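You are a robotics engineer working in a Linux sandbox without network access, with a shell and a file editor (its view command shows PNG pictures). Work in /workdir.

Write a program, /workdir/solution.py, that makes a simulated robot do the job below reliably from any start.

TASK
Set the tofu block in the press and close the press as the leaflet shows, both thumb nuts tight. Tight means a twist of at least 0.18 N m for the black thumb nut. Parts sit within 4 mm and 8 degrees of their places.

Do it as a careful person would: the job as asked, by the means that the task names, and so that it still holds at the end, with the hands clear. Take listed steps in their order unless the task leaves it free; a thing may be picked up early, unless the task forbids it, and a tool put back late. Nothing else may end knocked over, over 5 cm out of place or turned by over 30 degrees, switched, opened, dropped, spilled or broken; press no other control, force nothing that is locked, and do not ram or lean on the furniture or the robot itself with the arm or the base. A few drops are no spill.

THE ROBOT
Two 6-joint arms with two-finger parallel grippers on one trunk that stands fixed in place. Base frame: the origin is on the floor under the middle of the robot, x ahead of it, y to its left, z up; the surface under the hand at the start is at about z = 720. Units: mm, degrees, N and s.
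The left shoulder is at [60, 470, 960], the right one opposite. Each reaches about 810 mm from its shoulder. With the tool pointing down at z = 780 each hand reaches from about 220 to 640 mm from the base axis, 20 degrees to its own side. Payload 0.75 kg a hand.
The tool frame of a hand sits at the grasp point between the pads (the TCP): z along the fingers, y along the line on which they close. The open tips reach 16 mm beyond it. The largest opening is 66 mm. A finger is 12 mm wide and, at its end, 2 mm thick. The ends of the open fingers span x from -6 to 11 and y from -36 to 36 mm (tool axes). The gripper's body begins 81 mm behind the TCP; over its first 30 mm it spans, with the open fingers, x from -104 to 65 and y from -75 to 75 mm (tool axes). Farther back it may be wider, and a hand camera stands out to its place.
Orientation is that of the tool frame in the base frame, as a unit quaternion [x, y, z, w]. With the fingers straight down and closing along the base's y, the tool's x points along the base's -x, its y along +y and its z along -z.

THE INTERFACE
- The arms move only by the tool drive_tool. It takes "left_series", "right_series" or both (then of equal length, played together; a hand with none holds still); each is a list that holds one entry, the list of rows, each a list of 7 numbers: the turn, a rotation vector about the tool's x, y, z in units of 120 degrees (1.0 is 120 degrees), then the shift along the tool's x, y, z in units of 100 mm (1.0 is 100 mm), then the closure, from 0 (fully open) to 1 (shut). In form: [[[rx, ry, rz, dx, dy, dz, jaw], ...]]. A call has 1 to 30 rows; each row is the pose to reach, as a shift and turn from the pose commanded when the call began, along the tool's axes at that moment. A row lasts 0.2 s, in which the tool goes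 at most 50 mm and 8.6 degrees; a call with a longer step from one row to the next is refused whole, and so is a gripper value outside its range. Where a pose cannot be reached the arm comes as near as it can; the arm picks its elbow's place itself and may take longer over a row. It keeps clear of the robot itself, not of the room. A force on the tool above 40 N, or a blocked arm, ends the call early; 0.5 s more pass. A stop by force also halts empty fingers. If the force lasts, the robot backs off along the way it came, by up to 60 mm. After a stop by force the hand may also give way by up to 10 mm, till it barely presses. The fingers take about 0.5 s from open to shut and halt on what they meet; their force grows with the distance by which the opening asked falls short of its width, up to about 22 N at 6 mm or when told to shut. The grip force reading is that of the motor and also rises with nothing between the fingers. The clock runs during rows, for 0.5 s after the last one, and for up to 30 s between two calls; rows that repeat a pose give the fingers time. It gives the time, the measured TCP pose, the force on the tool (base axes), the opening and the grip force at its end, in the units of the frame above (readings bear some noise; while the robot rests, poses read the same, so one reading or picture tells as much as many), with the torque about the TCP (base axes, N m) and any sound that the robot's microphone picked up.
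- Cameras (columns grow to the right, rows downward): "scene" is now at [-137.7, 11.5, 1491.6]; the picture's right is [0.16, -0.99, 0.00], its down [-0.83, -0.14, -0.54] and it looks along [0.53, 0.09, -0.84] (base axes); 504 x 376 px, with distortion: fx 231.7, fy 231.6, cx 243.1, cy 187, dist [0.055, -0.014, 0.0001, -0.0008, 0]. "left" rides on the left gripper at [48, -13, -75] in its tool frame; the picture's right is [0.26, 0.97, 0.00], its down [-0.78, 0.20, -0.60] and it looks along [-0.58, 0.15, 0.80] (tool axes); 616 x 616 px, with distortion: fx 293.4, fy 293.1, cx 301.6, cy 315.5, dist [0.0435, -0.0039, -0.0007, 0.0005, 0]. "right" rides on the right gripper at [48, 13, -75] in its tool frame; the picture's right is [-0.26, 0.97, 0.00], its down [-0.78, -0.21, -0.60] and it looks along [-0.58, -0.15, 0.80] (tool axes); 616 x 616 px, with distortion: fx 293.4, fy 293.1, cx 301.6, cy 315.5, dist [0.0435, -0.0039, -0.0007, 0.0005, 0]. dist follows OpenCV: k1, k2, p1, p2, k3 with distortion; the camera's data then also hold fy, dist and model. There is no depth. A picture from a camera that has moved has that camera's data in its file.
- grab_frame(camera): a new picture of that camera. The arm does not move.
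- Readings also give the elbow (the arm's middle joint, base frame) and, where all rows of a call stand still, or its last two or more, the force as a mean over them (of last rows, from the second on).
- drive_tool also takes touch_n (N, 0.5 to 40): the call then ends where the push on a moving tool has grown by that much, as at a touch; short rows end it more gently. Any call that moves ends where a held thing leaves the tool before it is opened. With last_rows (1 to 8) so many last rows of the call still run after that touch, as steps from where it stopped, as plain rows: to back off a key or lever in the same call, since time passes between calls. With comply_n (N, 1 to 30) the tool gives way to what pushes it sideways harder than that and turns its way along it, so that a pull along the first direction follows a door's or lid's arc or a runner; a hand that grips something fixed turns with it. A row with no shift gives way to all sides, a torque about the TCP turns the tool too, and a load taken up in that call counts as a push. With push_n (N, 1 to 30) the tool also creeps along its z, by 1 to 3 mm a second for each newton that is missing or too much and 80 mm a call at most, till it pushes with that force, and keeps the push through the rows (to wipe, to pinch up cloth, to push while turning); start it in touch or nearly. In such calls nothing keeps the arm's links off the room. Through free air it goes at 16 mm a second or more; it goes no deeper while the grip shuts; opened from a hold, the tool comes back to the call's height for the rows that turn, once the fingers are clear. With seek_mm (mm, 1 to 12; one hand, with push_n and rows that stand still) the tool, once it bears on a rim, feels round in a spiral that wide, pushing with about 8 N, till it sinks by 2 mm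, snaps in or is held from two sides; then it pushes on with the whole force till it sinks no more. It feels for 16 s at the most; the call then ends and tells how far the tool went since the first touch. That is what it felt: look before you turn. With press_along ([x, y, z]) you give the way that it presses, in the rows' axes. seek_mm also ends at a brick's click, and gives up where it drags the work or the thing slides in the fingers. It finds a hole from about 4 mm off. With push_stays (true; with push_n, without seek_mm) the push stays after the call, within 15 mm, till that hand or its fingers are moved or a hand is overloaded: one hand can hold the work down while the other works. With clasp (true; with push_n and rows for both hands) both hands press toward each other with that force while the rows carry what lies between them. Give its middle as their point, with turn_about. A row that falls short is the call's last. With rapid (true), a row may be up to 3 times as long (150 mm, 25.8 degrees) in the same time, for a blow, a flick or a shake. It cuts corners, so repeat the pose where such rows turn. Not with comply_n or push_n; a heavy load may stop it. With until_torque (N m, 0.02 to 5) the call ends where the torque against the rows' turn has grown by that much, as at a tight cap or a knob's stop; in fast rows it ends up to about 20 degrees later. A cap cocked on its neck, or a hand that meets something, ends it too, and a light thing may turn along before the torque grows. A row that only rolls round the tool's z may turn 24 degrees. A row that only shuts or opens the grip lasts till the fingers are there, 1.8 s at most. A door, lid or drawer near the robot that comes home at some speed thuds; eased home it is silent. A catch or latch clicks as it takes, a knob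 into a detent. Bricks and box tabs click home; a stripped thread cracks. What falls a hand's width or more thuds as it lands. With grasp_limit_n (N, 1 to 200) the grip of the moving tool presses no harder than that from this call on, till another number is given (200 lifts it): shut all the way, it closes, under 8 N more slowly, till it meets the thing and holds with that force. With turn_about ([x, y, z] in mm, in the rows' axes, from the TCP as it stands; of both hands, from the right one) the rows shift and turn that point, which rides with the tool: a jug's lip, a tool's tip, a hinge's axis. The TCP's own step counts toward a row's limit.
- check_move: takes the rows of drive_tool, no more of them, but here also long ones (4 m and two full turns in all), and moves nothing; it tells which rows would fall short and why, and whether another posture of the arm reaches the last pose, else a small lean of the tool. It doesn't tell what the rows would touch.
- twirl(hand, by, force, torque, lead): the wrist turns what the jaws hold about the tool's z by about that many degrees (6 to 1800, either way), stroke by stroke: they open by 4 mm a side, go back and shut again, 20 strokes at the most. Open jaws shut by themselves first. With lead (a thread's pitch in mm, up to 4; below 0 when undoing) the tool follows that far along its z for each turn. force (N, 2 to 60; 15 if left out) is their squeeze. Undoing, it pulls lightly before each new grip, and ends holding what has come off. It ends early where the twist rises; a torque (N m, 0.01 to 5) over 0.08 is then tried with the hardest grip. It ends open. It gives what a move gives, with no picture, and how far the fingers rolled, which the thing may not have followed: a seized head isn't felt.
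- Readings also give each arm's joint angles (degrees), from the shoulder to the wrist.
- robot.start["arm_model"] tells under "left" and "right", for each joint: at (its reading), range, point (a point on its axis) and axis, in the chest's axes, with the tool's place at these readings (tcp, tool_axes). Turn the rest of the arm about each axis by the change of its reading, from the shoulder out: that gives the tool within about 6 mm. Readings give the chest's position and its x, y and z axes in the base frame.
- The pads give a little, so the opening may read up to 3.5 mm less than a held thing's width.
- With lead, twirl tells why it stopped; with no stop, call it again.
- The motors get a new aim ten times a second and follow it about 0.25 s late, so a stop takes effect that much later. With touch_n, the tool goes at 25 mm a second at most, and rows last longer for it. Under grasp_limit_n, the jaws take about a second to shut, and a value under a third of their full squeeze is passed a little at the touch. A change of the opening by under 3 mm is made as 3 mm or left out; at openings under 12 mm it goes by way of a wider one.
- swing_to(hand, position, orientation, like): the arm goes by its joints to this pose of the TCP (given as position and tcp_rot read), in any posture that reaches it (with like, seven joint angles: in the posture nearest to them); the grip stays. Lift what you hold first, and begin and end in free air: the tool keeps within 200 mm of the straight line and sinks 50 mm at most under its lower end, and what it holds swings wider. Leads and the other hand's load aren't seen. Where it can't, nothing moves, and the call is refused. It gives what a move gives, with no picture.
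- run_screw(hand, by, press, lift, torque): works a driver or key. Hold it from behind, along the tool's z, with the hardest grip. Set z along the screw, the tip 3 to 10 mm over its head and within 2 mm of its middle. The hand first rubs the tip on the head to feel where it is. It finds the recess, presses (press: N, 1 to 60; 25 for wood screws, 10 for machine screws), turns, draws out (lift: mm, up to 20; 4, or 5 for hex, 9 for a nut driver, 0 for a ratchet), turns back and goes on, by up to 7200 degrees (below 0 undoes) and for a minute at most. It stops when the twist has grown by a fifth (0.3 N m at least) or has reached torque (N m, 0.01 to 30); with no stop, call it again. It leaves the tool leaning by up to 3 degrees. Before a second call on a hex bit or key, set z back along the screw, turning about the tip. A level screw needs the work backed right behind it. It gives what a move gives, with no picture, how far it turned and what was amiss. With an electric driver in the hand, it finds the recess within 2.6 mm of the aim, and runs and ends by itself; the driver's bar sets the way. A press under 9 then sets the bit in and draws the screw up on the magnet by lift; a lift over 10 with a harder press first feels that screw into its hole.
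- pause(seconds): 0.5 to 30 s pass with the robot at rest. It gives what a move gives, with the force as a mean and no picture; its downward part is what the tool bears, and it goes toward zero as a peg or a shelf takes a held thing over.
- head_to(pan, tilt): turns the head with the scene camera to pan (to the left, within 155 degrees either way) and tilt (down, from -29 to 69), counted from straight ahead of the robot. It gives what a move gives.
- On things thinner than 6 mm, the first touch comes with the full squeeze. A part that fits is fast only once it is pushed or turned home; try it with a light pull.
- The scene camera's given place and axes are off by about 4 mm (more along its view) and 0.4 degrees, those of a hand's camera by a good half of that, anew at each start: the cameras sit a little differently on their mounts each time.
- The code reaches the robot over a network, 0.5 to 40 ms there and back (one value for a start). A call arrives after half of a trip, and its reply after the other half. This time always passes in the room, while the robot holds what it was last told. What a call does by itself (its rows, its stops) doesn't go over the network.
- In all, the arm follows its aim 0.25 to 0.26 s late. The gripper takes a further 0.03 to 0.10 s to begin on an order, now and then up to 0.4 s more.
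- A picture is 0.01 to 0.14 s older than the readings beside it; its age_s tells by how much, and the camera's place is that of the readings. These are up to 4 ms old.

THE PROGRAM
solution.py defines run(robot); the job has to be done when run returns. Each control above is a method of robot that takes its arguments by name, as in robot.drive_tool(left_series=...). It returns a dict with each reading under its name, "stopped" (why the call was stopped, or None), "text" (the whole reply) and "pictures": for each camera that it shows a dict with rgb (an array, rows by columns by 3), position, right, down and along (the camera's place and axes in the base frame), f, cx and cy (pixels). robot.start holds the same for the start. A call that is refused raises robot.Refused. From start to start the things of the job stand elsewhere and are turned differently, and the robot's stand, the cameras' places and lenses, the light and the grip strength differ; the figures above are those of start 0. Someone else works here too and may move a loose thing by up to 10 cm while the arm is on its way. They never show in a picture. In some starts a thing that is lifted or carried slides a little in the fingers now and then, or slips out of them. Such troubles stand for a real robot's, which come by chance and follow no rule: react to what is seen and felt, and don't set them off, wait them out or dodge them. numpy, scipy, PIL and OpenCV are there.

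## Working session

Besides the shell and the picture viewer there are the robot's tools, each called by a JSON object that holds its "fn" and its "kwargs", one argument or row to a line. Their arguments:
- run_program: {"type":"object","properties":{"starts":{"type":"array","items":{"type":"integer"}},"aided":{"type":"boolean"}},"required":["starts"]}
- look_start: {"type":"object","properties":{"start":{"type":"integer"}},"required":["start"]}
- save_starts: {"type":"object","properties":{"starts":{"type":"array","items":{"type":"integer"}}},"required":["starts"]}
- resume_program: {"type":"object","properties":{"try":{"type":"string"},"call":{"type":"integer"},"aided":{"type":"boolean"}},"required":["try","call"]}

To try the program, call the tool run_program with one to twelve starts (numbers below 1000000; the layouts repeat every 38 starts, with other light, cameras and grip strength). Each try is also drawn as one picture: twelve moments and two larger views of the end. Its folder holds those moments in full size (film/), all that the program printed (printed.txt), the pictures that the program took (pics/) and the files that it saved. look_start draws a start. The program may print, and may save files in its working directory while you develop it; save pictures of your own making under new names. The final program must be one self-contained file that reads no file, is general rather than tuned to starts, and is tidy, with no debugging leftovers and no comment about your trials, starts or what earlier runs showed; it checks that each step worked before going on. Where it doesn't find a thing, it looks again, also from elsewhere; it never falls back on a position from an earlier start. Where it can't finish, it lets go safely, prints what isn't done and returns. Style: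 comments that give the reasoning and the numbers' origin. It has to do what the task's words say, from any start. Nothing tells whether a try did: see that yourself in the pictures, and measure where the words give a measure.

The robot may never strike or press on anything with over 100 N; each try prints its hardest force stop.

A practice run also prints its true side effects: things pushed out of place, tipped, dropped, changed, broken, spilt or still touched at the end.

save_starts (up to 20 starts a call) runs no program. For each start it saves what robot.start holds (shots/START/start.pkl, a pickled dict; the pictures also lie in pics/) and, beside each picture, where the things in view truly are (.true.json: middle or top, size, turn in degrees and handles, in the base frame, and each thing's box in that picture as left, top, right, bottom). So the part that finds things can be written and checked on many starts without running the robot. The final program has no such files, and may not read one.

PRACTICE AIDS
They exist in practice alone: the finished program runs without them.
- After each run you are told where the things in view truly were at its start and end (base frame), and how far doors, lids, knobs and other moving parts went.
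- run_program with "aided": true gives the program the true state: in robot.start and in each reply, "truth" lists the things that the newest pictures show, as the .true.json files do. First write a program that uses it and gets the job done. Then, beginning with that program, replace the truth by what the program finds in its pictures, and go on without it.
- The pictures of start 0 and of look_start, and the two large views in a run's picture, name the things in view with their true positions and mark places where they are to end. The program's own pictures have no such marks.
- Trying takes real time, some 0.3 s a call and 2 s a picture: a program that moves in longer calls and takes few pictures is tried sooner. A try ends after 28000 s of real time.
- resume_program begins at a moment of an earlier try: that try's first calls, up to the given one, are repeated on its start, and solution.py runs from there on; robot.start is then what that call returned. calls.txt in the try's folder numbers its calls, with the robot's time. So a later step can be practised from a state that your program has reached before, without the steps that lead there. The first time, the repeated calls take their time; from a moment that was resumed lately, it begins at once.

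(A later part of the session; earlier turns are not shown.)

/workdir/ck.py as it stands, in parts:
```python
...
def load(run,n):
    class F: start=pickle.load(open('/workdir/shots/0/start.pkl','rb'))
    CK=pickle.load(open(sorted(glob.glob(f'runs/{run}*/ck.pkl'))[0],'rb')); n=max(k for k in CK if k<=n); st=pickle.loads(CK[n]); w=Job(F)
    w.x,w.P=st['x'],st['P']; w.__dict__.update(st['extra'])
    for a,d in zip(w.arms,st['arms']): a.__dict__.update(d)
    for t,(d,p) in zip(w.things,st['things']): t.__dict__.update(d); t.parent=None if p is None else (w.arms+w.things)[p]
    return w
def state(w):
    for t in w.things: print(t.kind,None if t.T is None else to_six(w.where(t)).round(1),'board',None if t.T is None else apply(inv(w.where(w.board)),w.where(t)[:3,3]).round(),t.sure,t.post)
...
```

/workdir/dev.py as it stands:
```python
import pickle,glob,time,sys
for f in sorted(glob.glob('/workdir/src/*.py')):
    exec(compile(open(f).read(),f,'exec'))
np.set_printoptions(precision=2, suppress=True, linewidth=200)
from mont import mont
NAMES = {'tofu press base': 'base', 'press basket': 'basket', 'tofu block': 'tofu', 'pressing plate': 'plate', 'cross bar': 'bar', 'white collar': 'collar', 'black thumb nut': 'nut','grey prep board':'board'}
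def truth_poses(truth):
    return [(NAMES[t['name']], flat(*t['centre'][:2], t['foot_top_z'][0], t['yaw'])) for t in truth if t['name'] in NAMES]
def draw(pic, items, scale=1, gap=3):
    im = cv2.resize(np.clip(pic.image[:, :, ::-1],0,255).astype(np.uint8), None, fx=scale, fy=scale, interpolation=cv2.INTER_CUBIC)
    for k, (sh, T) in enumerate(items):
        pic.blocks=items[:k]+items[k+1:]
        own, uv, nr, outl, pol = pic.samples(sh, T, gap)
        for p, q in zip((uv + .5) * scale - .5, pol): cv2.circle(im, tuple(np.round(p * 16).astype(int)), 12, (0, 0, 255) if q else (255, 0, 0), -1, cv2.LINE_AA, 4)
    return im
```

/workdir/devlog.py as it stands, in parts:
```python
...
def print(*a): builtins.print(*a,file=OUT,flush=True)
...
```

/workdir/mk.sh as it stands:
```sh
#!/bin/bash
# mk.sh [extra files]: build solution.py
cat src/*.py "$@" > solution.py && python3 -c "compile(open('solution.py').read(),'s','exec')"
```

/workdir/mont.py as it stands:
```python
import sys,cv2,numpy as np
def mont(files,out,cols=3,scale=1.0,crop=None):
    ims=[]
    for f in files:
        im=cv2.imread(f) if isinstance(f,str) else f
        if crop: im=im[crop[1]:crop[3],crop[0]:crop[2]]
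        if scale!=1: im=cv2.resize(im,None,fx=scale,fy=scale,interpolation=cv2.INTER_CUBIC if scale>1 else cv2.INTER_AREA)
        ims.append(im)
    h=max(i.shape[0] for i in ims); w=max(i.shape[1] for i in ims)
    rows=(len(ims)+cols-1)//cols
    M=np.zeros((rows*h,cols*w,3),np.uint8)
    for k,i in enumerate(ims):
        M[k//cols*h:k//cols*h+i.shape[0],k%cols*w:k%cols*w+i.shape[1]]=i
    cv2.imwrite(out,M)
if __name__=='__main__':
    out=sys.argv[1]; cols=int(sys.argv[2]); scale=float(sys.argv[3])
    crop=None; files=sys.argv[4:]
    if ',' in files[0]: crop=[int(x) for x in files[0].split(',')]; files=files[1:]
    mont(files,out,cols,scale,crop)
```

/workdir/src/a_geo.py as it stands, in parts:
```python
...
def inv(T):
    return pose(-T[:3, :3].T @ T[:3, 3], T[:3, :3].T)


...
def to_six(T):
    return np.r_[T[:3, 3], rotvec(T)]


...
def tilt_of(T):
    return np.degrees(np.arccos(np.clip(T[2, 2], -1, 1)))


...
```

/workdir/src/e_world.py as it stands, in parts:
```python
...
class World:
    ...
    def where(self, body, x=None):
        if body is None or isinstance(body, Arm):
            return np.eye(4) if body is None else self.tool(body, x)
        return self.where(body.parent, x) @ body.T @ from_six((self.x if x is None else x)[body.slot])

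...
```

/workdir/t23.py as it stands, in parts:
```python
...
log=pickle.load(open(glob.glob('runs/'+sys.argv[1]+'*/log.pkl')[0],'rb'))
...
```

```bash
cd /workdir; cat src/h_job.py
```

```text
# ---------------------------------------------------------------- the job

# Places (x, y, z) and headings from which the left hand surveys its half; the right one mirrors them.
SURVEY = ((400, 330, 1000, -90), (400, 130, 1000, -90), (380, 80, 960, -20), (470, 230, 970, 0), (330, 300, 980, 0))

PITCH = 1.25                                                # of the posts' thread (M8)
LEVEL = 97.7                                                # height of both nuts' undersides as they begin to press a level bar
BEARS = 0.13                                                # N m; a nut that runs free reads up to 0.1
ROLL = 158                                                  # how far the wrist is rolled either way; its stop is at 174
STEPS, REPEATS = 90, 5                                      # the job takes about 25 steps; how often one setback may recur


def tight(nut):
    """Tight is 0.18 N m. A reading holds up to 0.06 of the wrist's own friction, and 0.02 of noise."""
    last = np.array(nut.twists[-8:])
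    return bool(nut.post and nut.T[2, 3] < LEVEL + 3 and (np.any(last >= 0.33) or np.sum(last >= 0.26) >= 4))


class Job(Hands):
    """Does what is due, one step at a time. Each step starts from what the cameras last showed,
    so after a setback the same loop finds the way on."""

    surveyed = False

    def survey(self):
        for arm in self.arms:
            arm.swing(backward(arm.side, parked(arm.side)))
        self.robot.head_to(pan=0, tilt=55)
        self.overview(self.robot.grab_frame(camera='scene')['pictures']['scene'])
        for arm, side in zip(self.arms, (1, -1)):
            calibrated = False
            for x, y, z, yaw in SURVEY:
                self.travel(arm, downward((x, side * y, z), side * yaw))
                calibrated = calibrated or self.calibrate(arm, self.robot.grab_frame(camera=arm.side)['pictures'][arm.side])
                if calibrated:
                    self.look(arm)
            if not calibrated:
                raise Setback('the %s camera does not show its fingers' % arm.side)
        self.surveyed = True

    def search(self, thing):
        """Look where it was, then with the head, then all over the table, till a hand camera has it."""
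        def places():
            for yaw in (0, 70, -70):
                if thing.T is None:
                    for arm in self.arms:
                        self.park(arm)
                    self.overview(self.robot.grab_frame(camera='scene')['pictures']['scene'])
                if thing.T is not None:
                    yield self.where(thing)[:3, 3], yaw
            middle = 450 if self.board.T is None else self.where(self.board)[0, 3]
            for n, y in enumerate((-390, -240, -80, 80, 240, 390)):
                for x in (-90, 90)[::(-1) ** n]:
                    yield np.array([middle + x, y]), 0

        thing.tumbled = thing.kind in LIES
        for place, yaw in places():
            self.peer(place, yaw)
            if thing.sure:
                return
        raise Setback('the %s is nowhere to be seen' % thing.kind)

    def carry(self, thing, route, support, finish):
        """Take a thing up and finish with it at the route's end. A failure counts against that route."""
        before, spot = self.failures, inv(self.where(support)) @ route.end
        self.failures += tuple((route.arm.side, T @ route.grip) for T in (self.where(thing), route.end))
        self.pick(route.arm, thing, route.grip, route.width)
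        finish(route.arm, thing, support, spot)
        self.failures = before

    def set_aside(self, things, goal=None, reserved=()):
        """Take one of some things to a free place. If they are hemmed in, a neighbour goes first."""
        def room(thing):
            return gap(thing.shape, self.where(thing), things[0].shape, self.where(things[0]))

        others = [thing for thing in self.loose() if thing not in things and thing is not self.bar and room(thing) < 30]
        for thing in things + sorted(others, key=room):
            route = self.stopover(thing, goal if thing in things else None, reserved)
            if route:
                print('== aside', thing.kind, route.arm.side, round(route.cost), route.end[:3, 3].round())
                support = self.base if route.end[2, 3] > BOARD_TOP + 50 else self.board
                return self.carry(thing, route, support, self.place)
            route = tilt_of(self.where(thing)) > 20 and self.righting(thing)
            if route:
                print('== right', thing.kind, route.arm.side, round(route.cost), round(tilt_of(self.where(thing))), round(tilt_of(route.end)))
                return self.carry(thing, route, self.board, self.tip)
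        raise Setback('no hand gets at the %s' % things[0].kind)

    def pull_up_base(self):
        """Slide the base to where both arms can work on it, once that way is clear."""
        plan = self.work_place()
        if not plan:
            raise Setback('the base cannot be brought within reach')
        route, blocking, swept = plan
        if blocking:
            return self.set_aside(blocking, reserved=swept)
        print('== base', route.arm.side, round(route.cost), route.end[:3, 3].round())
        self.carry(self.base, route, self.board, self.drag)

    def seated(self, thing, post):
        """Is a part in its place? A nut is as soon as it is on the tip of its post. The plate may
        seem too high, as the gap round it looks like its edge; on the basket's rim it would be tilted."""
        off = inv(self.seat(thing, post)) @ self.where(thing)
        height, tilt = {'nut': (9.5, 6), 'plate': (4.5, 3)}.get(thing.kind, (3, 6))
        return (np.linalg.norm(off[:2, 3]) < 3.3 and abs(off[2, 3]) < height and tilt_of(off) < tilt
                and (thing.period < 180 or abs(wrap(yaw_of(off), 180)) < 6))

    def install(self, parts):
        """Put the next of some like parts into the press, or find that it is there."""
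        posts = [0] if len(parts) == 1 else [k for k in (1, -1) if all(part.post != k for part in parts)]
        parts = [part for part in parts if part.post is None]
        for part in parts:
            for post in posts:
                if self.seated(part, post):
                    print('== seated', part.kind, to_six(inv(self.seat(part, post)) @ self.where(part)).round(1))
                    T = self.where(part)
                    height = (T if part.kind == 'nut' else self.seat(part, post))[2, 3]
                    part.post, part.tumbled = post, False
                    return self.put(part, flat(*T[:2, 3], height, yaw_of(T)), [0.4] * 6, self.base)
        pairs = list(zip(sorted(parts, key=lambda part: self.where(part)[1, 3]),
                         sorted(posts, key=lambda post: self.seat(parts[0], post)[1, 3])))
        for part, post in pairs:
            route = self.route(part, self.where(part), self.seat(part, post), part.kind == 'nut')
            if route:
                print('== install', part.kind, route.arm.side, round(route.cost), to_six(route.grip).round())
                seat, entry = SEATS[part.kind]
                return self.carry(part, route, self.base, self.start_nut if part.kind == 'nut' else partial(self.place, entry=entry - seat))
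        self.set_aside([part], self.seat(part, post))

    # -- the nuts

    def start_nut(self, arm, nut, base, spot):
        """The tip of the post goes 2.5 mm into a nut before the thread begins; half a turn then holds it.
        A nut that rests on the tip's edge is hardly higher, but lies beside the axis."""
        self.bring(arm, nut, base, spot, 40)
        for _ in range(7):
            self.hover(arm, nut, base, spot, 18)
            if self.lower(arm, nut, base, spot, 5) < 8.6 and np.linalg.norm(self.offset(nut, base, spot)[:2]) < 1:
                on_axis = flat(*spot[:2, 3], 104.5, yaw_of(inv(self.where(base)) @ self.where(nut)))
                self.put(nut, self.where(base) @ on_axis, [0.15, 0.15, 0.5, 0.3, 0.3, 2], base)
                nut.post, nut.tumbled, nut.twists = int(np.sign(spot[0, 3])), False, []
                self.turn_nut(arm, nut, ROLL - arm.q[5])
                self.let_go(arm, nut)
                return self.go(arm, raised(self.tool(arm), 60), step=15)
        raise Setback('the nut does not go on its post')

    def turn_nut(self, arm, nut, degrees, **options):
        """Roll the wrist clockwise. That drags the base a little, and under load may turn it about the nut."""
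        start = arm.q[5]
        try:
            arm.roll(degrees, **options)
        finally:
            degrees = max(arm.q[5] - start, 0)
            nut.T = nut.T @ flat(0, 0, -PITCH * degrees / 360, -degrees)
            self.loosen(nut, np.array([0, 0, 0.8, 0.2, 0.2, 15]) * np.sqrt(degrees / 300))
            self.loosen(self.base, np.array([3.5, 3.5, 0, 0, 0, 3]) * np.sqrt(degrees / 300))
        along = np.array([0, -np.radians(nut.post * POST_X), 0, 0, 0, 1]) * min(0.6 * degrees, 7) * (arm.twist > BEARS)
        self.P[self.base.slot, self.base.slot] += np.outer(along, along)

    def tighten(self, arm, nut):
        """A stroke in short steps, with the twist read at rest after each. It ends early where the
        pads begin to ride over the lobes, and after 36 degrees under load, since the base may be turning along."""
        degrees, loaded, opening = 4, 0, arm.opening
        while arm.q[5] + degrees < ROLL and loaded < 36 and abs(arm.opening - opening) < 0.9 and not tight(nut):
            self.turn_nut(arm, nut, degrees, step=6, rest=3)
            print('   twist', round(degrees), round(arm.twist, 2), round(arm.aim[5] - arm.q[5], 2), arm.push, arm.opening)
            nut.twists.append(arm.twist)
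            loaded += degrees * (arm.twist > 0.17)
            degrees = 6 if arm.twist > BEARS else 12

    def let_go(self, arm, nut):
        """Stop pressing, open, and roll back till the camera faces the press."""
        arm.follow([arm.q])
        arm.grip(opening_for(WIDTH['nut']))
        arm.roll(-arm.q[5])
        self.check_nut(arm, nut)

    def check_nut(self, arm, nut):
        self.jostle()
        for _ in range(2):
            self.look(arm)
            if nut.seen and self.base.seen:
                print('   nut', to_six(nut.T).round(1), to_six(self.where(self.base))[[0, 1, 5]].round(1))
                return
        nut.sure = self.base.sure = False
        raise Setback('the nut is not where it was')

    def screw(self, nut, height, home):
        """Run a nut down to a height in fast strokes of the wrist, and if asked on till it is tight."""
        def over(roll):
            T = downward(apply(self.where(nut), (0, 0, 6 + TIP[2])), 0)
            return T @ flat(0, 0, 0, roll - self.joints(arm, T)[5])

        arm = min(self.arms, key=lambda arm: np.linalg.norm(self.where(nut)[:2, 3] - SHOULDER[arm.side][:2]))
        print('== screw', nut.post, round(height, 1), home, arm.side)
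        self.travel(arm, raised(over(0), 45))
        arm.grip(opening_for(WIDTH['nut']))
        self.check_nut(arm, nut)
        for _ in range(12):
            free, bears = (nut.T[2, 3] - height) / PITCH * 360, max(nut.twists[-3:], default=0) > BEARS
            if tight(nut) or (free < 90 and not home):
                return self.go(arm, raised(self.tool(arm), 60), step=15)
            # Roll back to where the pads meet two dales, and get onto the nut's axis.
            first = -60 if bears else 30 - ROLL
            first += wrap(yaw_of(inv(self.tool(arm)) @ self.where(nut)) + arm.q[5] - first, 60)
            arm.roll(first - arm.q[5])
            for _ in range(3):
                off = apply(inv(self.tool(arm)) @ self.where(nut), (0, 0, 6)) - TIP * [0, 0, 1]
                if np.linalg.norm(off[:2]) < 1.1 and abs(off[2]) < 3:
                    break
                self.sink(arm, over(first))
            arm.grip(0)
            print('   off', off.round(1), arm.opening)
            if abs(arm.opening - 30.5) > 2.2:
                raise Setback('the fingers have missed the nut')
            self.go(arm, raised(self.tool(arm), -4), step=4)        # pressing keeps the base from turning along
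            try:
                if free > 24 and not bears:
                    self.turn_nut(arm, nut, min(ROLL - arm.q[5], free), until_torque=0.25)
                if home or bears:
                    self.tighten(arm, nut)
            except Setback:                                 # it may bear sooner than it should: feel for that next
                nut.twists.append(1.1 * BEARS)
            self.let_go(arm, nut)
        raise Setback('a nut does not get tight')

    # -- the order of things

    def undone(self):
        parts = [self.basket, self.tofu, self.plate, self.bar, *self.collars, *self.nuts]
        return ['the %s is not in its place' % part.kind for part in parts if part.post is None or not part.sure] \
            + ['a nut is not tight' for nut in self.nuts if not tight(nut)]

    def step(self):
        """Do the next thing. Returns False when none is left."""
        if not self.surveyed:
            return self.survey()
        for thing in self.things:
            if not thing.sure:
                print('== search', thing.kind)
                return self.search(thing)
        groups = [group for group in ([self.basket], [self.tofu], [self.plate], [self.bar], self.collars, self.nuts)
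                  if any(part.post is None for part in group)]
        if not self.workable(self.where(self.base), REACH + (20 if not groups else -2 if self.basket.post is None else 2)):
            return self.pull_up_base()
        if groups:
            return self.install(groups[0])
        # One nut alone only tips the bar, which bears once the two heights add up to those of a level
        # one. So the first is run down to its height, the second tightened, and then the first.
        low, high = sorted(self.nuts, key=lambda nut: nut.T[2, 3])
        if low.T[2, 3] > LEVEL + 0.5 and not tight(low) and not tight(high):
            return self.screw(low, LEVEL, home=False)
        for nut, other in ((high, low), (low, high)):
            if not tight(nut):
                return self.screw(nut, np.inf if tight(other) else 2 * LEVEL + 0.9 - other.T[2, 3], home=True)
        return False

    def free_hands(self):
        for arm in self.arms:
            if self.load(arm):
                self.put_back(arm, self.load(arm))
            if arm.opening < 62:
                arm.grip(min(arm.opening + 22, 66))
            if self.tool(arm)[2, 3] < SAFE:
                self.go(arm, self.tool(arm) @ pose((0, 0, -60)), step=15)
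            arm.settle()
            arm.grip(66)
        self.jostle()


def run(robot):
    job, setbacks, troubled = Job(robot), Counter(), False
    for _ in range(STEPS):
        try:
            if troubled:
                job.free_hands()
            troubled = False
            if max(setbacks.values(), default=0) >= REPEATS or job.step() is False:
                break
        except (Setback, robot.Refused) as setback:
            print('== SETBACK', setback)
            setbacks[str(setback)] += 1
            troubled = True
    for arm in job.arms:
        with suppress(Setback, robot.Refused):
            job.park(arm)
    print('; '.join(job.undone()) or 'The press is closed and both nuts are tight.')
```

```bash
cd /workdir; cat exp14.py devlog.py sm.sh t39.py ck.py; ls runs
```

```text
# ---- dev: drop each thing once on its way
RNG=np.random.default_rng(); DROPPED=set(); STEPS=140
_bring=Hands.bring
def bring(self,arm,thing,support,spot,height):
    if thing in DROPPED or support is not self.base: return _bring(self,arm,thing,support,spot,height)
    DROPPED.add(thing); thing.bound_for=self.where(support)@spot
    self.go(arm,raised(self.tool(arm),30),step=8); self.look(arm)
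    now=self.tool(arm); goal=raised(self.where(support)@spot,height)@inv(thing.T)
    top=raised(now,max(0,min(SAFE,goal[2,3]+20)-now[2,3])); way=unit((goal-now)[:3,3]*[1,1,0]); far=min(RNG.uniform(10,110),np.linalg.norm((goal-now)[:2,3]))
    lean=from_six(np.r_[0,0,0,unit(np.r_[RNG.normal(size=2),0])*RNG.uniform(0,22)])[:3,:3]
    mid=pose(top[:3,3]+way*far*0.7,lean@top[:3,:3]); end=pose(top[:3,3]+way*(far*0.7+40),lean@top[:3,:3])
    self.go(arm,top,mid,step=25); arm.jaw=max(0,1-(arm.opening+14)/66); self.go(arm,end,step=20); arm.lost=True
    print('== DROP',thing.kind,'from',self.where(thing)[:3,3].round(),'tilt',round(tilt_of(self.where(thing))))
    raise Setback('dropped %d'%len(DROPPED))
Hands.bring=bring
Job.screw=lambda self,*a,**k: False

# ---- dev logging
import pickle, time, os
np.set_printoptions(precision=2, suppress=True, linewidth=200)
NAMES = {'tofu press base': 'base', 'press basket': 'basket', 'tofu block': 'tofu', 'pressing plate': 'plate', 'cross bar': 'bar', 'white collar': 'collar', 'black thumb nut': 'nut','grey prep board':'board'}
class Spy:
    def __init__(s, robot):
        s.r=robot; s.start=robot.start; s.Refused=robot.Refused; s.n=0; s.last=None; s.t=0; s.real={}; s.trace=open('trace.txt','w')
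    def __getattr__(s,name):
        f=getattr(s.r,name)
        def call(**kw):
            s.n+=1; t0=time.time(); rep=f(**kw); s.last=rep; s.t=rep.get('time_s',s.t); s.real[name]=s.real.get(name,0)+time.time()-t0
            side='left' if 'left_series' in kw or kw.get('hand')=='left' else 'right'
            if name=='drive_tool': s.trace.write('%d %.1f real %.1f %s rows %d %s F %s M %s open %s grip %s pics %d\n'%(s.n,s.t,time.time()-t0,side,len(kw[side+'_series'][0]),rep[side+'_position'],rep[side+'_force'],rep[side+'_moment'],rep[side+'_opening'],rep[side+'_grip_force'],len(rep.get('pictures') or {}))); s.trace.flush()
            if any('out of reach' in k for k in rep): print('   [%d] STOPPED reach'%s.n,[v for k,v in rep.items() if 'out of reach' in k])
            if 'measured one' in rep['text'] and not rep.get('stopped'): print('   [%d] RESET'%s.n,rep['text'][:300])
            if rep.get('stopped'): print('   [%d] %s STOPPED: %s'%(s.n,name,rep['stopped']))
            if 'sound' in rep['text'].lower() or 'hear' in rep['text'].lower(): print('   [%d] sound'%s.n,[l for l in rep['text'].split('\n') if 'sound' in l.lower() or 'hear' in l.lower()])
            return rep
        return call
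LOG=[]; CK={}
_observe=World.observe
def observe(self,arm,data):
    state=dict(x=self.x.copy(),P=self.P.copy(),looked=[a.looked_from for a in self.arms],things=[(t.T,None if t.parent is None else t.parent.side if isinstance(t.parent,Arm) else self.things.index(t.parent),t.sure) for t in self.things],tumbled=[t.tumbled for t in self.things],q=[a.q for a in self.arms],seat=[a.seat for a in self.arms])
    pic=_observe(self,arm,data)
    truth=self.robot.last.get('truth')
    C=inv(self.camera(arm))
    LOG.append(dict(side=arm.side,pic=data,truth=truth,q=arm.q.copy(),opening=arm.opening,state=state,call=self.robot.n,
        poses=[(t.kind,C@self.where(t)) for t in self.known()],tool=C@self.tool(arm)))
    s='  pic%d [%d] %s z%.0f '%(len(LOG)-1,self.robot.n,arm.side[0],self.tool(arm)[2,3])+' '.join('%s%.2f%s'%(t.kind[:4],t.matched,'' if t.seen else '!') for t in self.known() if t.matched)
    held=[t for t in self.known() if t.parent is arm]
    if held:
        t=held[0]; E=inv(self.where(self.base))@self.where(t); s+=' | held %s rel %s'%(to_six(inv(getattr(self,'G',np.eye(4))@np.eye(4))@inv(t.T)).round(1),np.r_[E[:3,3],wrap(yaw_of(E),180),tilt_of(E)].round(1))
        if truth:
            tp=[(NAMES[u['name']],flat(*u['centre'][:2],u['foot_top_z'][0],u['yaw'])) for u in truth if u['name'] in NAMES]
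            B=[P for k,P in tp if k=='base']; H=[P for k,P in tp if k==t.kind]
            if B: self.trueB=B[0]
            if H and hasattr(self,'trueB'):
                B=self.trueB
                if abs(wrap(yaw_of(B)-yaw_of(self.where(self.base))))>90: B=B@flat(0,0,0,180)
                F=min((inv(B)@P for P in H),key=lambda F:np.linalg.norm(F[:3,3]-E[:3,3])); s+=' true %s'%np.r_[F[:3,3],wrap(yaw_of(F),180)].round(1)
    for t in self.things:
        if t.tumbled and t.parent is not arm:
            s+=' || %s est %s'%(t.kind,None if t.T is None else np.r_[apply(self.where(t),(t.shape.low+t.shape.high)/2),tilt_of(self.where(t))].round())
            s+=' true %s'%[np.r_[u['centre'],u['tilt']].astype(int).tolist() for u in truth or [] if NAMES.get(u['name'])==t.kind]
    print(s)
    return pic
World.observe=observe
TR=[]
_follow=Arm.follow
def follow(self,path):
    q0=self.q.copy(); _follow(self,path)
    TR.append(dict(n=self.robot.n,side=self.side,q0=q0,path=np.array(path),q=self.q.copy(),aim=self.aim.copy(),F=self.robot.last[self.side+'_force'],opening=self.opening,grip=self.squeeze))
Arm.follow=follow
import builtins
OUT=open('out.txt','w')
def print(*a): builtins.print(*a,file=OUT,flush=True)
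_run=run
def run(robot):
    t0=time.time(); spy=Spy(robot)
    try: _run(spy)
    finally:
        for l in LOG: l['pic']=dict(l['pic'],rgb=cv2.imencode('.png',l['pic']['rgb'])[1])
        pickle.dump(LOG,open('log.pkl','wb')); pickle.dump(TR,open('tr.pkl','wb')); builtins.print('calls',spy.n,'pics',len(LOG),'sim %.0f real %.0f cpu %.0f'%(spy.t,time.time()-t0,time.process_time()),{k:round(v) for k,v in spy.real.items()})

def checkpoint(w,name,quiet=False):
    st=dict(x=w.x,P=w.P,n=w.robot.n,arms=[{k:v for k,v in a.__dict__.items() if k not in('robot','reply')} for a in w.arms],
        things=[({k:v for k,v in t.__dict__.items() if k not in('shape','parent')},None if t.parent is None else (w.arms+w.things).index(t.parent)) for t in w.things],
        extra={k:v for k,v in w.__dict__.items() if k not in('x','P','robot','arms','things','left','right','base','board','bar','plate','tofu','basket','nuts','collars') and isinstance(v,(int,float,np.ndarray,str,tuple))})
    CK[w.robot.n]=pickle.dumps(st); pickle.dump(CK,open('ck.pkl','wb')); print('-- call',w.robot.n,'t',w.robot.t)
def restore(cls,robot,path,n=None):
    class F: start=pickle.load(open('/workdir/shots/0/start.pkl','rb'))
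    w=cls(F); st=pickle.load(open(path,'rb')); st=pickle.loads(st[n]) if n is not None else st; w.robot=robot; robot.n=st['n']; w.x,w.P=st['x'],st['P']; w.__dict__.update(st['extra'])
    for a,d in zip(w.arms,st['arms']): a.__dict__.update(d); a.robot=robot
    for t,(d,p) in zip(w.things,st['things']): t.__dict__.update(d); t.parent=None if p is None else (w.arms+w.things)[p]
    return w

_step=Job.step
def step(self):
    checkpoint(self,str(self.robot.n),quiet=True); return _step(self)
Job.step=step
#!/bin/bash
# sm.sh RUN : step summary
for f in runs/$1*/out.txt; do echo "#### $f"; awk '/^-- call/{c=$3;t=$5;next} /^==|STOPPED|sound/{printf "%s@%s ",c,t; print} !/^ |^==|^--/{print}' $f | sed 's/  */ /g; s/the commanded pose is now the measured one//' | cut -c1-150 | awk '{k=$0; sub(/^[0-9]*@[0-9.]* /,"",k); if(k==p){n++}else{if(n)print "   (x" n " more)"; n=0; print}; p=k}' ; done
"""t39.py RUN idx tumbled-indices [v]: replay observe+review"""
from ck import *
run=sys.argv[1]; log=pickle.load(open(sorted(glob.glob(f'runs/{run}*/log.pkl'))[0],'rb')); ims=[]; V=len(sys.argv)>4
_m,_b,_f,_c=World.measure,World.blobs,World.find,World.candidates; IN=[0]
def measure(self,picture,arm,body,shape,start=None,least=0.62):
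    T0=self.where(body); r=_m(self,picture,arm,body,shape,start,least)
    if V and IN[0]: print('      try',to_six(T0)[:3].round(),'tilt %.0f'%tilt_of(T0),'matched %.2f'%body.matched,r)
    return r
def blobs(self,*a):
    r=_b(self,*a)
    if V: print('     blobs',[(round(float(s),2),p[:2].round().tolist()) for s,p in r])
    return r
def find(self,pic,arm,t):
    IN[0]=1; t0=time.process_time(); r=_f(self,pic,arm,t); IN[0]=0
    print('   find',self.things.index(t),t.kind,'T' if t.tumbled else '',r,'%.0fs'%(time.process_time()-t0),r and ('%.2f'%t.matched,apply(self.where(t),(t.shape.low+t.shape.high)/2).round(),round(tilt_of(self.where(t))))); return r
World.measure,World.blobs,World.find=measure,blobs,find
for i in eval(sys.argv[2]):
    w,arm,data,l=at_pic(run,i,log)
    for k,t in enumerate(w.things): t.tumbled=l['state']['tumbled'][k] if 'tumbled' in l['state'] else k in eval(sys.argv[3])
    print(i,[(w.things.index(t),None if t.T is None else w.where(t)[:3,3].round().tolist(),t.sure) for t in w.things[6:]],[np.r_[u['centre'],u['tilt']].astype(int).tolist() for u in l['truth'] or [] if NAMES.get(u['name']) in('collar','nut')])
    pic=w.observe(arm,data); print('   seen',' '.join('%s%.2f%s'%(t.kind[:4],t.matched,'' if t.seen else '!') for t in w.known() if t.matched)); w.review(pic,arm); C=inv(w.camera(arm))
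    im=cv2.rotate(draw(pic,[(o.shape,C@w.where(o)) for o in w.known() if o is not w.board]+[(pic.fingers,C@w.tool(arm))],1,5),cv2.ROTATE_180)
    cv2.putText(im,str(i),(5,25),0,0.9,(0,255,255),2); ims.append(im)
mont(ims[:6],'v/a.png',3,1)
from dev import *
def load(run,n):
    class F: start=pickle.load(open('/workdir/shots/0/start.pkl','rb'))
    CK=pickle.load(open(sorted(glob.glob(f'runs/{run}*/ck.pkl'))[0],'rb')); n=max(k for k in CK if k<=n); st=pickle.loads(CK[n]); w=Job(F)
    w.x,w.P=st['x'],st['P']; w.__dict__.update(st['extra'])
    for a,d in zip(w.arms,st['arms']): a.__dict__.update(d)
    for t,(d,p) in zip(w.things,st['things']): t.__dict__.update(d); t.parent=None if p is None else (w.arms+w.things)[p]
    return w
def state(w):
    for t in w.things: print(t.kind,None if t.T is None else to_six(w.where(t)).round(1),'board',None if t.T is None else apply(inv(w.where(w.board)),w.where(t)[:3,3]).round(),t.sure,t.post)
def at_pic(run,i,log=None):
    log=log or pickle.load(open(sorted(glob.glob(f'runs/{run}*/log.pkl'))[0],'rb')); l=log[i]; w=load(run,l['call']); s=l['state']
    w.x,w.P=s['x'].copy(),s['P'].copy()
    for a,q,lf in zip(w.arms,s['q'],s['looked']): a.q,a.looked_from=q,lf
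    for t,(T,p,sure) in zip(w.things,s['things']): t.T,t.sure,t.parent=T,sure,None if p is None else getattr(w,p) if isinstance(p,str) else w.things[p]
    arm=getattr(w,l['side']); arm.opening=l['opening']
    return w,arm,dict(l['pic'],rgb=cv2.imdecode(l['pic']['rgb'],1)),l
002_start1
004_start0
005_start0
006_start0
007_start1
007_start2
008_start1
009_start2
009_start4
010_start0
010_start11
010_start13
010_start3
010_start30
010_start36
011_start0
011_start11
011_start13
011_start15
011_start3
011_start30
011_start33
011_start36
011_start6
011_start9
012_start13
013_start0
013_start13
014_start0
014_start1
014_start2
014_start6
015_start0
015_start1
015_start2
015_start6
016_start0
016_start1
016_start2
016_start6
017_start13
017_start15
018_start15
019_start15
020_start15
021_start15
022_start15
023_start15
024_start0
025_start15
026_start11
026_start13
026_start26
026_start3
027_start0
028_start0
028_start11
028_start13
028_start15
028_start26
028_start3
028_start5
028_start7
029_start11
030_start11
031_start1
031_start10
031_start11
031_start23
031_start37
031_start4
031_start5
031_start8
032_start12
032_start14
032_start17
032_start19
032_start20
032_start22
033_start12
033_start14
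033_start19
033_start22
033_start23
033_start4
034_start12
034_start22
034_start23
034_start24
034_start25
034_start4
```

```bash
cd /workdir; export OMP_NUM_THREADS=1 OPENBLAS_NUM_THREADS=1; ./mk.sh; cat dev.py | head -60; for s in 19 20 22; do echo; grep -n "collar\|SETBACK\|DROP" runs/032_start$s/out.txt | cut -c1-260 | tail -32; done
```

```text
import pickle,glob,time,sys
for f in sorted(glob.glob('/workdir/src/*.py')):
    exec(compile(open(f).read(),f,'exec'))
np.set_printoptions(precision=2, suppress=True, linewidth=200)
from mont import mont
NAMES = {'tofu press base': 'base', 'press basket': 'basket', 'tofu block': 'tofu', 'pressing plate': 'plate', 'cross bar': 'bar', 'white collar': 'collar', 'black thumb nut': 'nut','grey prep board':'board'}
def truth_poses(truth):
    return [(NAMES[t['name']], flat(*t['centre'][:2], t['foot_top_z'][0], t['yaw'])) for t in truth if t['name'] in NAMES]
def draw(pic, items, scale=1, gap=3):
    im = cv2.resize(np.clip(pic.image[:, :, ::-1],0,255).astype(np.uint8), None, fx=scale, fy=scale, interpolation=cv2.INTER_CUBIC)
    for k, (sh, T) in enumerate(items):
        pic.blocks=items[:k]+items[k+1:]
        own, uv, nr, outl, pol = pic.samples(sh, T, gap)
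        for p, q in zip((uv + .5) * scale - .5, pol): cv2.circle(im, tuple(np.round(p * 16).astype(int)), 12, (0, 0, 255) if q else (255, 0, 0), -1, cv2.LINE_AA, 4)
    return im

176:  pic85 [312] l z777 base0.98 boar0.99 coll0.97 | held [ -2.   -2.7  17.5 153.6  88.8  -0.5] rel [-74.4 136.5  29.9 -87.1   2.5] true [-73.6 136.3  30.   -6. ] || collar est [274. -21. 732. 117.] true [[423, -187, 740, 90], [277, -20, 765, 3]]
178:== DROP collar from [322.  34. 882.] tilt 7
179:== SETBACK dropped 6
180:  pic86 [318] l z960 base0.87 boar0.91 bar0.82 plat0.51! bask0.99 nut0.91 coll0.15! || collar est [322.  34. 734.   0.] true [[423, -187, 740, 90], [298, 5, 734, 0]] || collar est [274. -21. 732. 117.] true [[423, -187, 740, 90], [298, 5, 734, 0]]
182:== search collar
183:  pic87 [326] r z913 base0.87 boar0.88 bar0.96 plat0.58! bask0.96 nut0.87 nut0.82 coll0.71 || collar est [296.   6. 735.  10.] true [[423, -187, 740, 90], [298, 5, 734, 0]] || collar est [274. -21. 732. 117.] true [[423, -187, 740, 90], [298, 5, 734, 0]]
184:  pic88 [332] r z915 base0.92 boar0.67 bar0.99 plat0.71 bask0.86 nut0.93 nut0.92 coll0.51! coll0.29! || collar est [296.   7. 737.  18.] true [[423, -187, 740, 90], [298, 5, 734, 0]] || collar est [ 433. -183.  734.    0.] true [[423, -187, 740, 90], [298,
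185:  pic89 [338] r z913 boar0.98 nut0.80 coll0.46! || collar est [296.   6. 734.   0.] true [[423, -187, 740, 90], [298, 5, 734, 0]] || collar est [ 433. -183.  734.    0.] true [[423, -187, 740, 90], [298, 5, 734, 0]]
186:  pic90 [340] r z914 boar0.95 || collar est [296.   6. 734.   0.] true [[298, 5, 734, 0]] || collar est None true [[298, 5, 734, 0]]
187:  pic91 [342] r z914 boar1.00 || collar est [296.   6. 734.   0.] true [[298, 5, 734, 0]] || collar est None true [[298, 5, 734, 0]]
188:  pic92 [344] r z914 base0.96 boar0.90 nut0.91 || collar est [296.   6. 734.   0.] true [[423, -187, 740, 90], [298, 5, 734, 0]] || collar est None true [[423, -187, 740, 90], [298, 5, 734, 0]]
189:  pic93 [346] r z918 base0.71 boar0.83 bar0.98 nut0.95 || collar est [296.   6. 734.   0.] true [[423, -187, 740, 90], [298, 5, 734, 0]] || collar est None true [[423, -187, 740, 90], [298, 5, 734, 0]]
190:  pic94 [348] r z915 base0.86 boar0.91 bar0.97 plat0.58! bask0.93 nut0.91 nut0.84 coll0.84 || collar est [296.   6. 734.   0.] true [[423, -187, 740, 90], [298, 5, 734, 0]] || collar est None true [[423, -187, 740, 90], [298, 5, 734, 0]]
191:  pic95 [350] r z913 base0.99 boar0.99 bar0.78 plat0.52! bask0.95 nut0.85 || collar est [296.   6. 734.   0.] true [[298, 5, 734, 0]] || collar est None true [[298, 5, 734, 0]]
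192:  pic96 [353] l z916 base0.98 boar1.00 bar0.80 plat0.92 bask0.99 || collar est [296.   6. 734.   0.] true [[423, -187, 740, 90], [298, 5, 734, 0]] || collar est None true [[423, -187, 740, 90], [298, 5, 734, 0]]
193:  pic97 [355] l z913 base0.92 boar0.88 bar0.99 plat0.73 bask0.96 nut0.88 nut0.71 coll0.89 || collar est [296.   6. 734.   0.] true [[423, -187, 740, 90], [298, 5, 734, 0]] || collar est None true [[423, -187, 740, 90], [298, 5, 734, 0]]
195:== install collar left 25 [ -2.   1.  19. 174. -47.   0.]
196:  pic98 [358] l z828 base0.98 boar0.77 plat0.97 bask1.00 nut0.86 coll0.94 || collar est [296.   6. 734.   0.] true [[298, 5, 734, 0]] || collar est [ 426. -193.  734.   83.] true [[298, 5, 734, 0]]
197:  pic99 [361] l z766 base1.00 boar0.61! nut0.85 coll0.99 || collar est [296.   6. 734.   0.] true [[298, 5, 734, 0]] || collar est [ 426. -193.  734.   83.] true [[298, 5, 734, 0]]
200:  pic100 [365] l z781 base1.00 boar0.92 bask1.00 nut0.87 coll0.97 | held [ -1.5   0.9  18.9 173.5 -46.8  -2. ] rel [-51.9 114.7  32.6  85.9   1.7] true [-51.  114.9  33.  -12. ] || collar est [ 426. -193.  734.   83.] true [[298, 3, 767, 1]]
201:  pic101 [368] l z885 base0.96 boar1.00 bar0.89 plat0.69 bask0.93 coll0.97 | held [ -1.6   0.9  18.7 173.4 -46.9  -2.1] rel [ 75.7   0.2 136.4 -74.9   0.3] true [ 76.   -1.3 137.    7. ] || collar est [ 426. -193.  734.   83.] true [[412, 132, 871, 0]]
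202:  pic102 [370] l z866 base0.99 boar1.00 bar0.77 plat0.67 bask0.94 coll0.95 | held [ -1.5   0.9  18.7 173.4 -47.   -2.4] rel [ 76.   -1.5 117.7 -74.7   0.2] true [ 76.   -2.3 118.    7. ] || collar est [ 426. -193.  734.   83.] true [[413, 132, 852, 1]]
204:  pic103 [372] l z847 base0.99 boar0.95 bar0.87 plat0.67 bask0.97 coll0.97 | held [ -1.4   0.8  18.6 173.6 -47.   -3.8] rel [ 75.5  -0.1  99.1 -75.1   0.8] true [76.  -1.3 99.   7. ] || collar est [ 426. -193.  734.   83.] true [[412, 132, 833, 1]]
206:  pic104 [374] l z835 base0.98 boar0.86 bar0.93 plat0.90 bask0.98 coll0.97 | held [  -1.3    0.7   18.7 -173.6   47.2    4.5] rel [ 75.4  -0.3  86.5 -74.8   0.3] true [76.  -1.3 87.   7. ] || collar est [ 426. -193.  734.   83.] true [[412, 132, 821, 1]]
207:  pic105 [378] l z896 base0.99 boar0.89 bar0.90 plat0.69 bask0.97 coll1.00 || collar est [ 426. -193.  734.   83.] true [[412, 132, 822, 0]]
209:== seated collar [ -0.4  -0.2   0.1  -0.1   0.  105.2]
211:== SETBACK no hand gets at the collar
213:== SETBACK no hand gets at the collar
215:== SETBACK no hand gets at the collar
217:== SETBACK no hand gets at the collar
219:== SETBACK no hand gets at the collar
220:the collar is not in its place; the nut is not in its place; the nut is not in its place; a nut is not tight; a nut is not tight

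64:== SETBACK dropped 2
90:== SETBACK the left arm was stopped in row 5 (left hand): the held thing left the tool; the commanded pose is now the measured one
115:== DROP bar from [435. -96. 886.] tilt 19
116:== SETBACK dropped 4
135:== install collar right 22 [   1.    2.   19.  110. -143.   -0.]
142:== DROP collar from [414. -17. 884.] tilt 5
143:== SETBACK dropped 5
144:  pic68 [247] r z966 base0.78 boar0.97 bar0.88 plat0.62 bask0.96 nut0.77 coll0.29! || collar est [414. -17. 822.   0.] true [[293, 48, 734, 0], [395, -57, 734, 0]]
146:== search collar
147:  pic69 [251] r z914 base0.74 boar0.89 bar0.96 plat0.77 bask0.87 coll0.98 coll0.26! || collar est [414. -17. 822.   0.] true [[293, 48, 734, 0], [395, -57, 734, 0]]
148:  pic70 [253] r z916 base0.89 boar0.93 bar0.98 plat0.70 bask0.96 nut0.66 coll0.98 coll0.13! || collar est [414. -17. 822.   0.] true [[293, 48, 734, 0], [395, -57, 734, 0]]
150:== aside collar right 54 [297.  13. 729.]
151:  pic71 [255] r z823 base0.88 boar0.71 bar0.84 plat0.78 bask0.92 nut0.77 coll0.97 coll-0.06! || collar est [ 418. -106.  734.   85.] true [[293, 48, 734, 0], [395, -57, 734, 0]]
152:  pic72 [258] r z767 base0.83 boar0.42! bar0.76 plat0.70 bask0.88 coll1.00 coll0.64 || collar est [ 419. -103.  728.  104.] true [[293, 48, 734, 0], [395, -57, 734, 0]]
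155:  pic73 [262] r z779 base0.82 boar0.21! bar0.73 plat0.84 bask0.93 coll0.90 coll0.81 | held [  -0.4   -2.    16.9 -119.4  112.2   17.3] rel [-115.8   18.    32.4   89.9    2.5] true [-114.7   17.    32.   -64. ] || collar est [ 420. -104.  729.  102.] true 
156:  pic74 [264] r z776 base0.68 boar0.94 bar0.87 bask0.86 nut0.78 coll0.80 | held [  -0.4   -2.2   16.9 -119.3  111.6   17.6] rel [-45.1 114.2  29.6  62.7   0.3] true [-45.  113.8  30.   89. ] || collar est [ 420. -104.  729.  102.] true [[293, 48, 734, 0], 
157:  pic75 [266] r z753 base0.60! boar0.89 bar0.91 bask0.85 nut0.59! coll0.93 | held [  -0.4   -1.9   16.7 -119.2  111.5   17.7] rel [-46.8 115.    6.9  63.2   0.7] true [-46.  113.8   7.  -90. ] || collar est [ 420. -104.  729.  102.] true [[293, 48, 734, 0]
159:  pic76 [268] r z748 base0.54! boar0.89 bar0.90 bask0.67 nut0.64 coll0.97 | held [  -0.4   -1.9   16.6 -119.1  111.4   17.7] rel [-45.1 114.    1.3  63.4   0.1] true [-45.  112.8   1.  -90. ] || collar est [ 420. -104.  729.  102.] true [[293, 48, 734, 0],
160:  pic77 [272] r z804 base0.77 boar0.74 bar0.94 plat0.65! bask0.92 nut0.66 coll0.77 || collar est [ 420. -104.  729.  102.] true [[293, 48, 734, 0], [300, 11, 734, 0]]
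162:== install collar left 20 [ -1.  -1.  19. 166.  69.   0.]
163:  pic78 [276] l z826 base1.00 boar0.92 bask0.98 nut0.84 coll0.94 || collar est [ 420. -104.  729.  102.] true [[293, 48, 734, 0], [300, 11, 734, 0]]
164:  pic79 [279] l z765 base0.99 boar0.73 nut0.92 coll0.98 || collar est [ 420. -104.  729.  102.] true [[293, 48, 734, 0], [300, 11, 734, 0]]
167:  pic80 [283] l z778 base1.00 boar0.75 nut0.94 coll0.99 | held [ -1.5  -1.4  17.9 165.2  68.6  -1.1] rel [-45.6 111.7  30.9  61.7   1.4] true [-46.1 111.8  31.   86. ] || collar est [ 420. -104.  729.  102.] true [[293, 48, 734, 0], [301, 10, 766, 1]]
169:== DROP collar from [347.  74. 885.] tilt 21
170:== SETBACK dropped 6
171:  pic81 [289] l z958 base1.00 boar0.92 bar0.72 plat0.63 bask0.97 nut0.97 coll0.14! coll0.40! || collar est [347.  74. 734.   0.] true [[293, 48, 734, 0], [317, 57, 734, 0]] || collar est [ 420. -104.  729.  102.] true [[293, 48, 734, 0], [317, 57, 734, 0]]
173:== SETBACK no hand gets at the collar
175:== SETBACK no hand gets at the collar
177:== SETBACK no hand gets at the collar
179:== SETBACK no hand gets at the collar
181:== SETBACK no hand gets at the collar
182:the collar is not in its place; the collar is not in its place; the nut is not in its place; the nut is not in its place; a nut is not tight; a nut is not tight

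39:== DROP basket from [476. 188. 789.] tilt 12
40:== SETBACK dropped 1
63:== DROP tofu from [413. 165. 833.] tilt 9
64:== SETBACK dropped 2
90:== DROP plate from [ 368. -142.  833.] tilt 22
91:== SETBACK dropped 3
116:== DROP bar from [ 463. -109.  889.] tilt 11
117:== SETBACK dropped 4
146:== install collar right 20 [   1.    2.   19.  110. -143.   -0.]
153:== DROP collar from [ 508. -141.  884.] tilt 20
154:== SETBACK dropped 5
155:  pic74 [268] r z960 base0.94 boar0.77 bar0.83 plat0.53! bask0.79 nut0.89 nut0.89 coll0.77 || collar est [ 531. -166.  734.    0.] true [[534, -165, 734, 0], [369, 159, 734, 0]]
157:== install collar right 20 [  1.  -1.  19.  69. 166.   0.]
158:  pic75 [273] r z827 boar0.87 coll0.79 || collar est [ 531. -165.  736.   13.] true [[534, -165, 734, 0], [369, 159, 734, 0]]
159:== SETBACK the collar is not as it was
161:== install collar right 20 [  2.   0.  19.   0. 180.   0.]
162:  pic76 [280] r z823 base1.00 boar0.78 coll0.57! || collar est [ 533. -166.  733.   16.] true [[534, -165, 734, 0], [369, 159, 734, 0]]
163:== SETBACK the collar is not as it was
165:== install collar right 24 [   3.   -2.   19.  -45. -168.   -2.]
166:  pic77 [287] r z826 boar0.96 coll0.89 || collar est [ 531. -166.  734.    0.] true [[534, -165, 734, 0], [369, 159, 734, 0]]
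167:  pic78 [290] r z767 boar0.91 coll0.96 || collar est [ 531. -166.  734.    0.] true [[534, -165, 734, 0], [369, 159, 734, 0]]
179:== seated collar [ 0.7 -0.   0.3 -0.1 -0.1 45.2]
181:== install collar left 32 [ -2.   8.  17. 129. -99.  28.]
189:== DROP collar from [429.  99. 883.] tilt 5
190:== SETBACK dropped 6
191:  pic88 [325] l z952 base0.98 boar1.00 bar0.97 plat0.61! bask0.98 nut0.93 nut0.89 coll1.00 || collar est [429.  99. 740.   0.] true [[439, -45, 822, 0], [403, 101, 742, 0]]
193:== SETBACK no hand gets at the collar
195:== SETBACK no hand gets at the collar
197:== SETBACK no hand gets at the collar
199:== SETBACK no hand gets at the collar
201:== SETBACK no hand gets at the collar
202:the collar is not in its place; the nut is not in its place; the nut is not in its place; a nut is not tight; a nut is not tight
```

```bash
cd /workdir; export OMP_NUM_THREADS=1 OPENBLAS_NUM_THREADS=1; cat > t40.py <<'E'
from ck import *
for run in ('032_start19','032_start20','032_start22'):
    w=load(run,9999); print(run); state(w)
    for c in w.collars: print(' collar in base',to_six(inv(w.where(w.base))@w.where(c)).round(1),tilt_of(w.where(c)).round(),c.tumbled)
E
python3 t40.py; cat t35.py; python3 - <<'E'
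import cv2,pickle,numpy as np
ims=[]
for run,i in (('032_start22',88),('032_start20',81),('032_start19',89)):
    l=pickle.load(open(f'/workdir/runs/{run}/log.pkl','rb'))[i]
    ims.append(cv2.rotate(cv2.imdecode(l['pic']['rgb'],1)[:,:,::-1].copy(),cv2.ROTATE_180))
cv2.imwrite('/workdir/v/a.png',np.hstack(ims))
E
```

```text
032_start19
base [410.7  57.7 729.6   0.    0.   91.2] board [14.  5. 10.] True None
board [405.1  71.9 719.5   0.    0.  -89.7] board [0. 0. 0.] True None
bar [410.6  57.2 804.4   0.2   0.7  91.6] board [15.  5. 85.] True 0
plate [410.2  58.4 779.3  -0.5  -1.   91.5] board [14.  5. 60.] True 0
tofu [409.5  57.4 740.6  -0.    0.  -88.8] board [15.  4. 21.] True 0
basket [410.9  57.6 735.9  -0.   -0.1  91.5] board [14.  6. 16.] True 0
nut [ 532.2 -123.4  728.7    0.     0.1   14.5] board [196. 126.   9.] True None
nut [270.3  30.8 729.    0.   -0.   -1.9] board [  40. -135.    9.] True None
collar [ 409.3  133.2  816.6   -0.    -0.  -163.6] board [-61.   5.  97.] True 1
collar [ 426.8 -187.5  733.5   83.1   -1.2   -8.7] board [260.  20.  14.] True None
 collar in base [ 75.6  -0.2  87.   -0.    0.  105.2] 0.0 False
 collar in base [-245.4  -11.2    3.9   64.1  -67.3  -81.5] 83.0 True
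032_start20
base [409.3  62.  729.6   0.    0.   91.8] board [12.  5. 10.] True None
board [404.5  73.9 719.5   0.    0.  -89.5] board [0. 0. 0.] True None
bar [409.   62.2 804.4  -0.3  -0.4  92. ] board [12.  4. 85.] True 0
plate [410.2  60.7 781.1  -0.4  -0.4 -87.9] board [13.  6. 62.] True 0
tofu [410.5  61.1 740.4  -0.    0.  -88.1] board [13.  6. 21.] True 0
basket [410.   61.2 736.3   0.2   0.6 -88.3] board [13.  5. 17.] True 0
nut [259.1 -38.  728.7   0.1   0.   47.7] board [ 111. -146.    9.] True None
nut [ 495.7 -229.4  728.7    0.     0.   -22.5] board [304.  89.   9.] True None
collar [310.7  60.  725.5   0.1  18.2  -6. ] board [ 13. -94.   6.] True None
collar [284.6  50.9 723.7  -3.7  22.2 -13.3] board [  22. -120.    4.] True None
 collar in base [  1.1  98.6  -4.2  14.8  14.2 -96.9] 18.0 True
 collar in base [  -7.2  125.    -6.    15.3   20.9 -103.8] 22.0 True
032_start22
base [435.   29.6 729.5   0.    0.   91. ] board [-10. -20.  10.] True None
board [454.6  19.5 719.5   0.    0.  -90.1] board [0. 0. 0.] True None
bar [435.7  30.2 804.9   0.3  -0.8 -89.4] board [-11. -19.  85.] True 0
plate [434.4  30.6 779.7   1.2  -1.4  90.8] board [-11. -20.  60.] True 0
tofu [435.8  28.6 740.5  -0.1   0.1  91. ] board [ -9. -19.  21.] True 0
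basket [434.8  30.5 736.4   0.   -0.1  91.2] board [-11. -20.  17.] True 0
nut [303.1 -90.  728.7   0.1   0.1  36. ] board [ 110. -151.    9.] True None
nut [306.4 101.9 728.6   0.1   0.2  50.6] board [ -82. -148.    9.] True None
collar [399.8 100.2 729.   -0.    0.    6.7] board [-81. -55.  10.] True None
collar [436.2 -45.4 816.5   0.   -0.  136.2] board [ 65. -18.  97.] True -1
 collar in base [ 71.2  34.   -0.5  -0.   -0.  -84.3] 0.0 True
 collar in base [-75.1   0.   86.9  -0.   -0.   45.2] 0.0 False
"""t35.py RUN idx kind : crops about a thing's true place"""
from ck import *
run=sys.argv[1]; log=pickle.load(open(sorted(glob.glob(f'runs/{run}*/log.pkl'))[0],'rb')); ims=[]
for i in eval(sys.argv[2]):
    w,arm,data,l=at_pic(run,i,log); pic=Picture(data); C=inv(w.camera(arm))
    for u in l['truth'] or []:
        if NAMES.get(u['name'])==sys.argv[3]:
            p=apply(C,u['centre']); c=pic.project(p); r=int(293*float(sys.argv[4])/np.linalg.norm(p))
            if not pic.inside(c): continue
            print(i,{k:v for k,v in u.items() if k not in('name',)})
            im=cv2.getRectSubPix(data['rgb'],(2*r,2*r),tuple(map(float,c)))
            im=(255*(cv2.resize(im,(300,300),interpolation=cv2.INTER_CUBIC)/255.)**0.6).astype(np.uint8)[::-1,::-1,::-1].copy()
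            cv2.putText(im,'%d t%s'%(i,u.get('tilt')),(5,20),0,0.6,(0,255,255),2); ims.append(im)
mont(ims[:20],'v/a.png',5,1)
```

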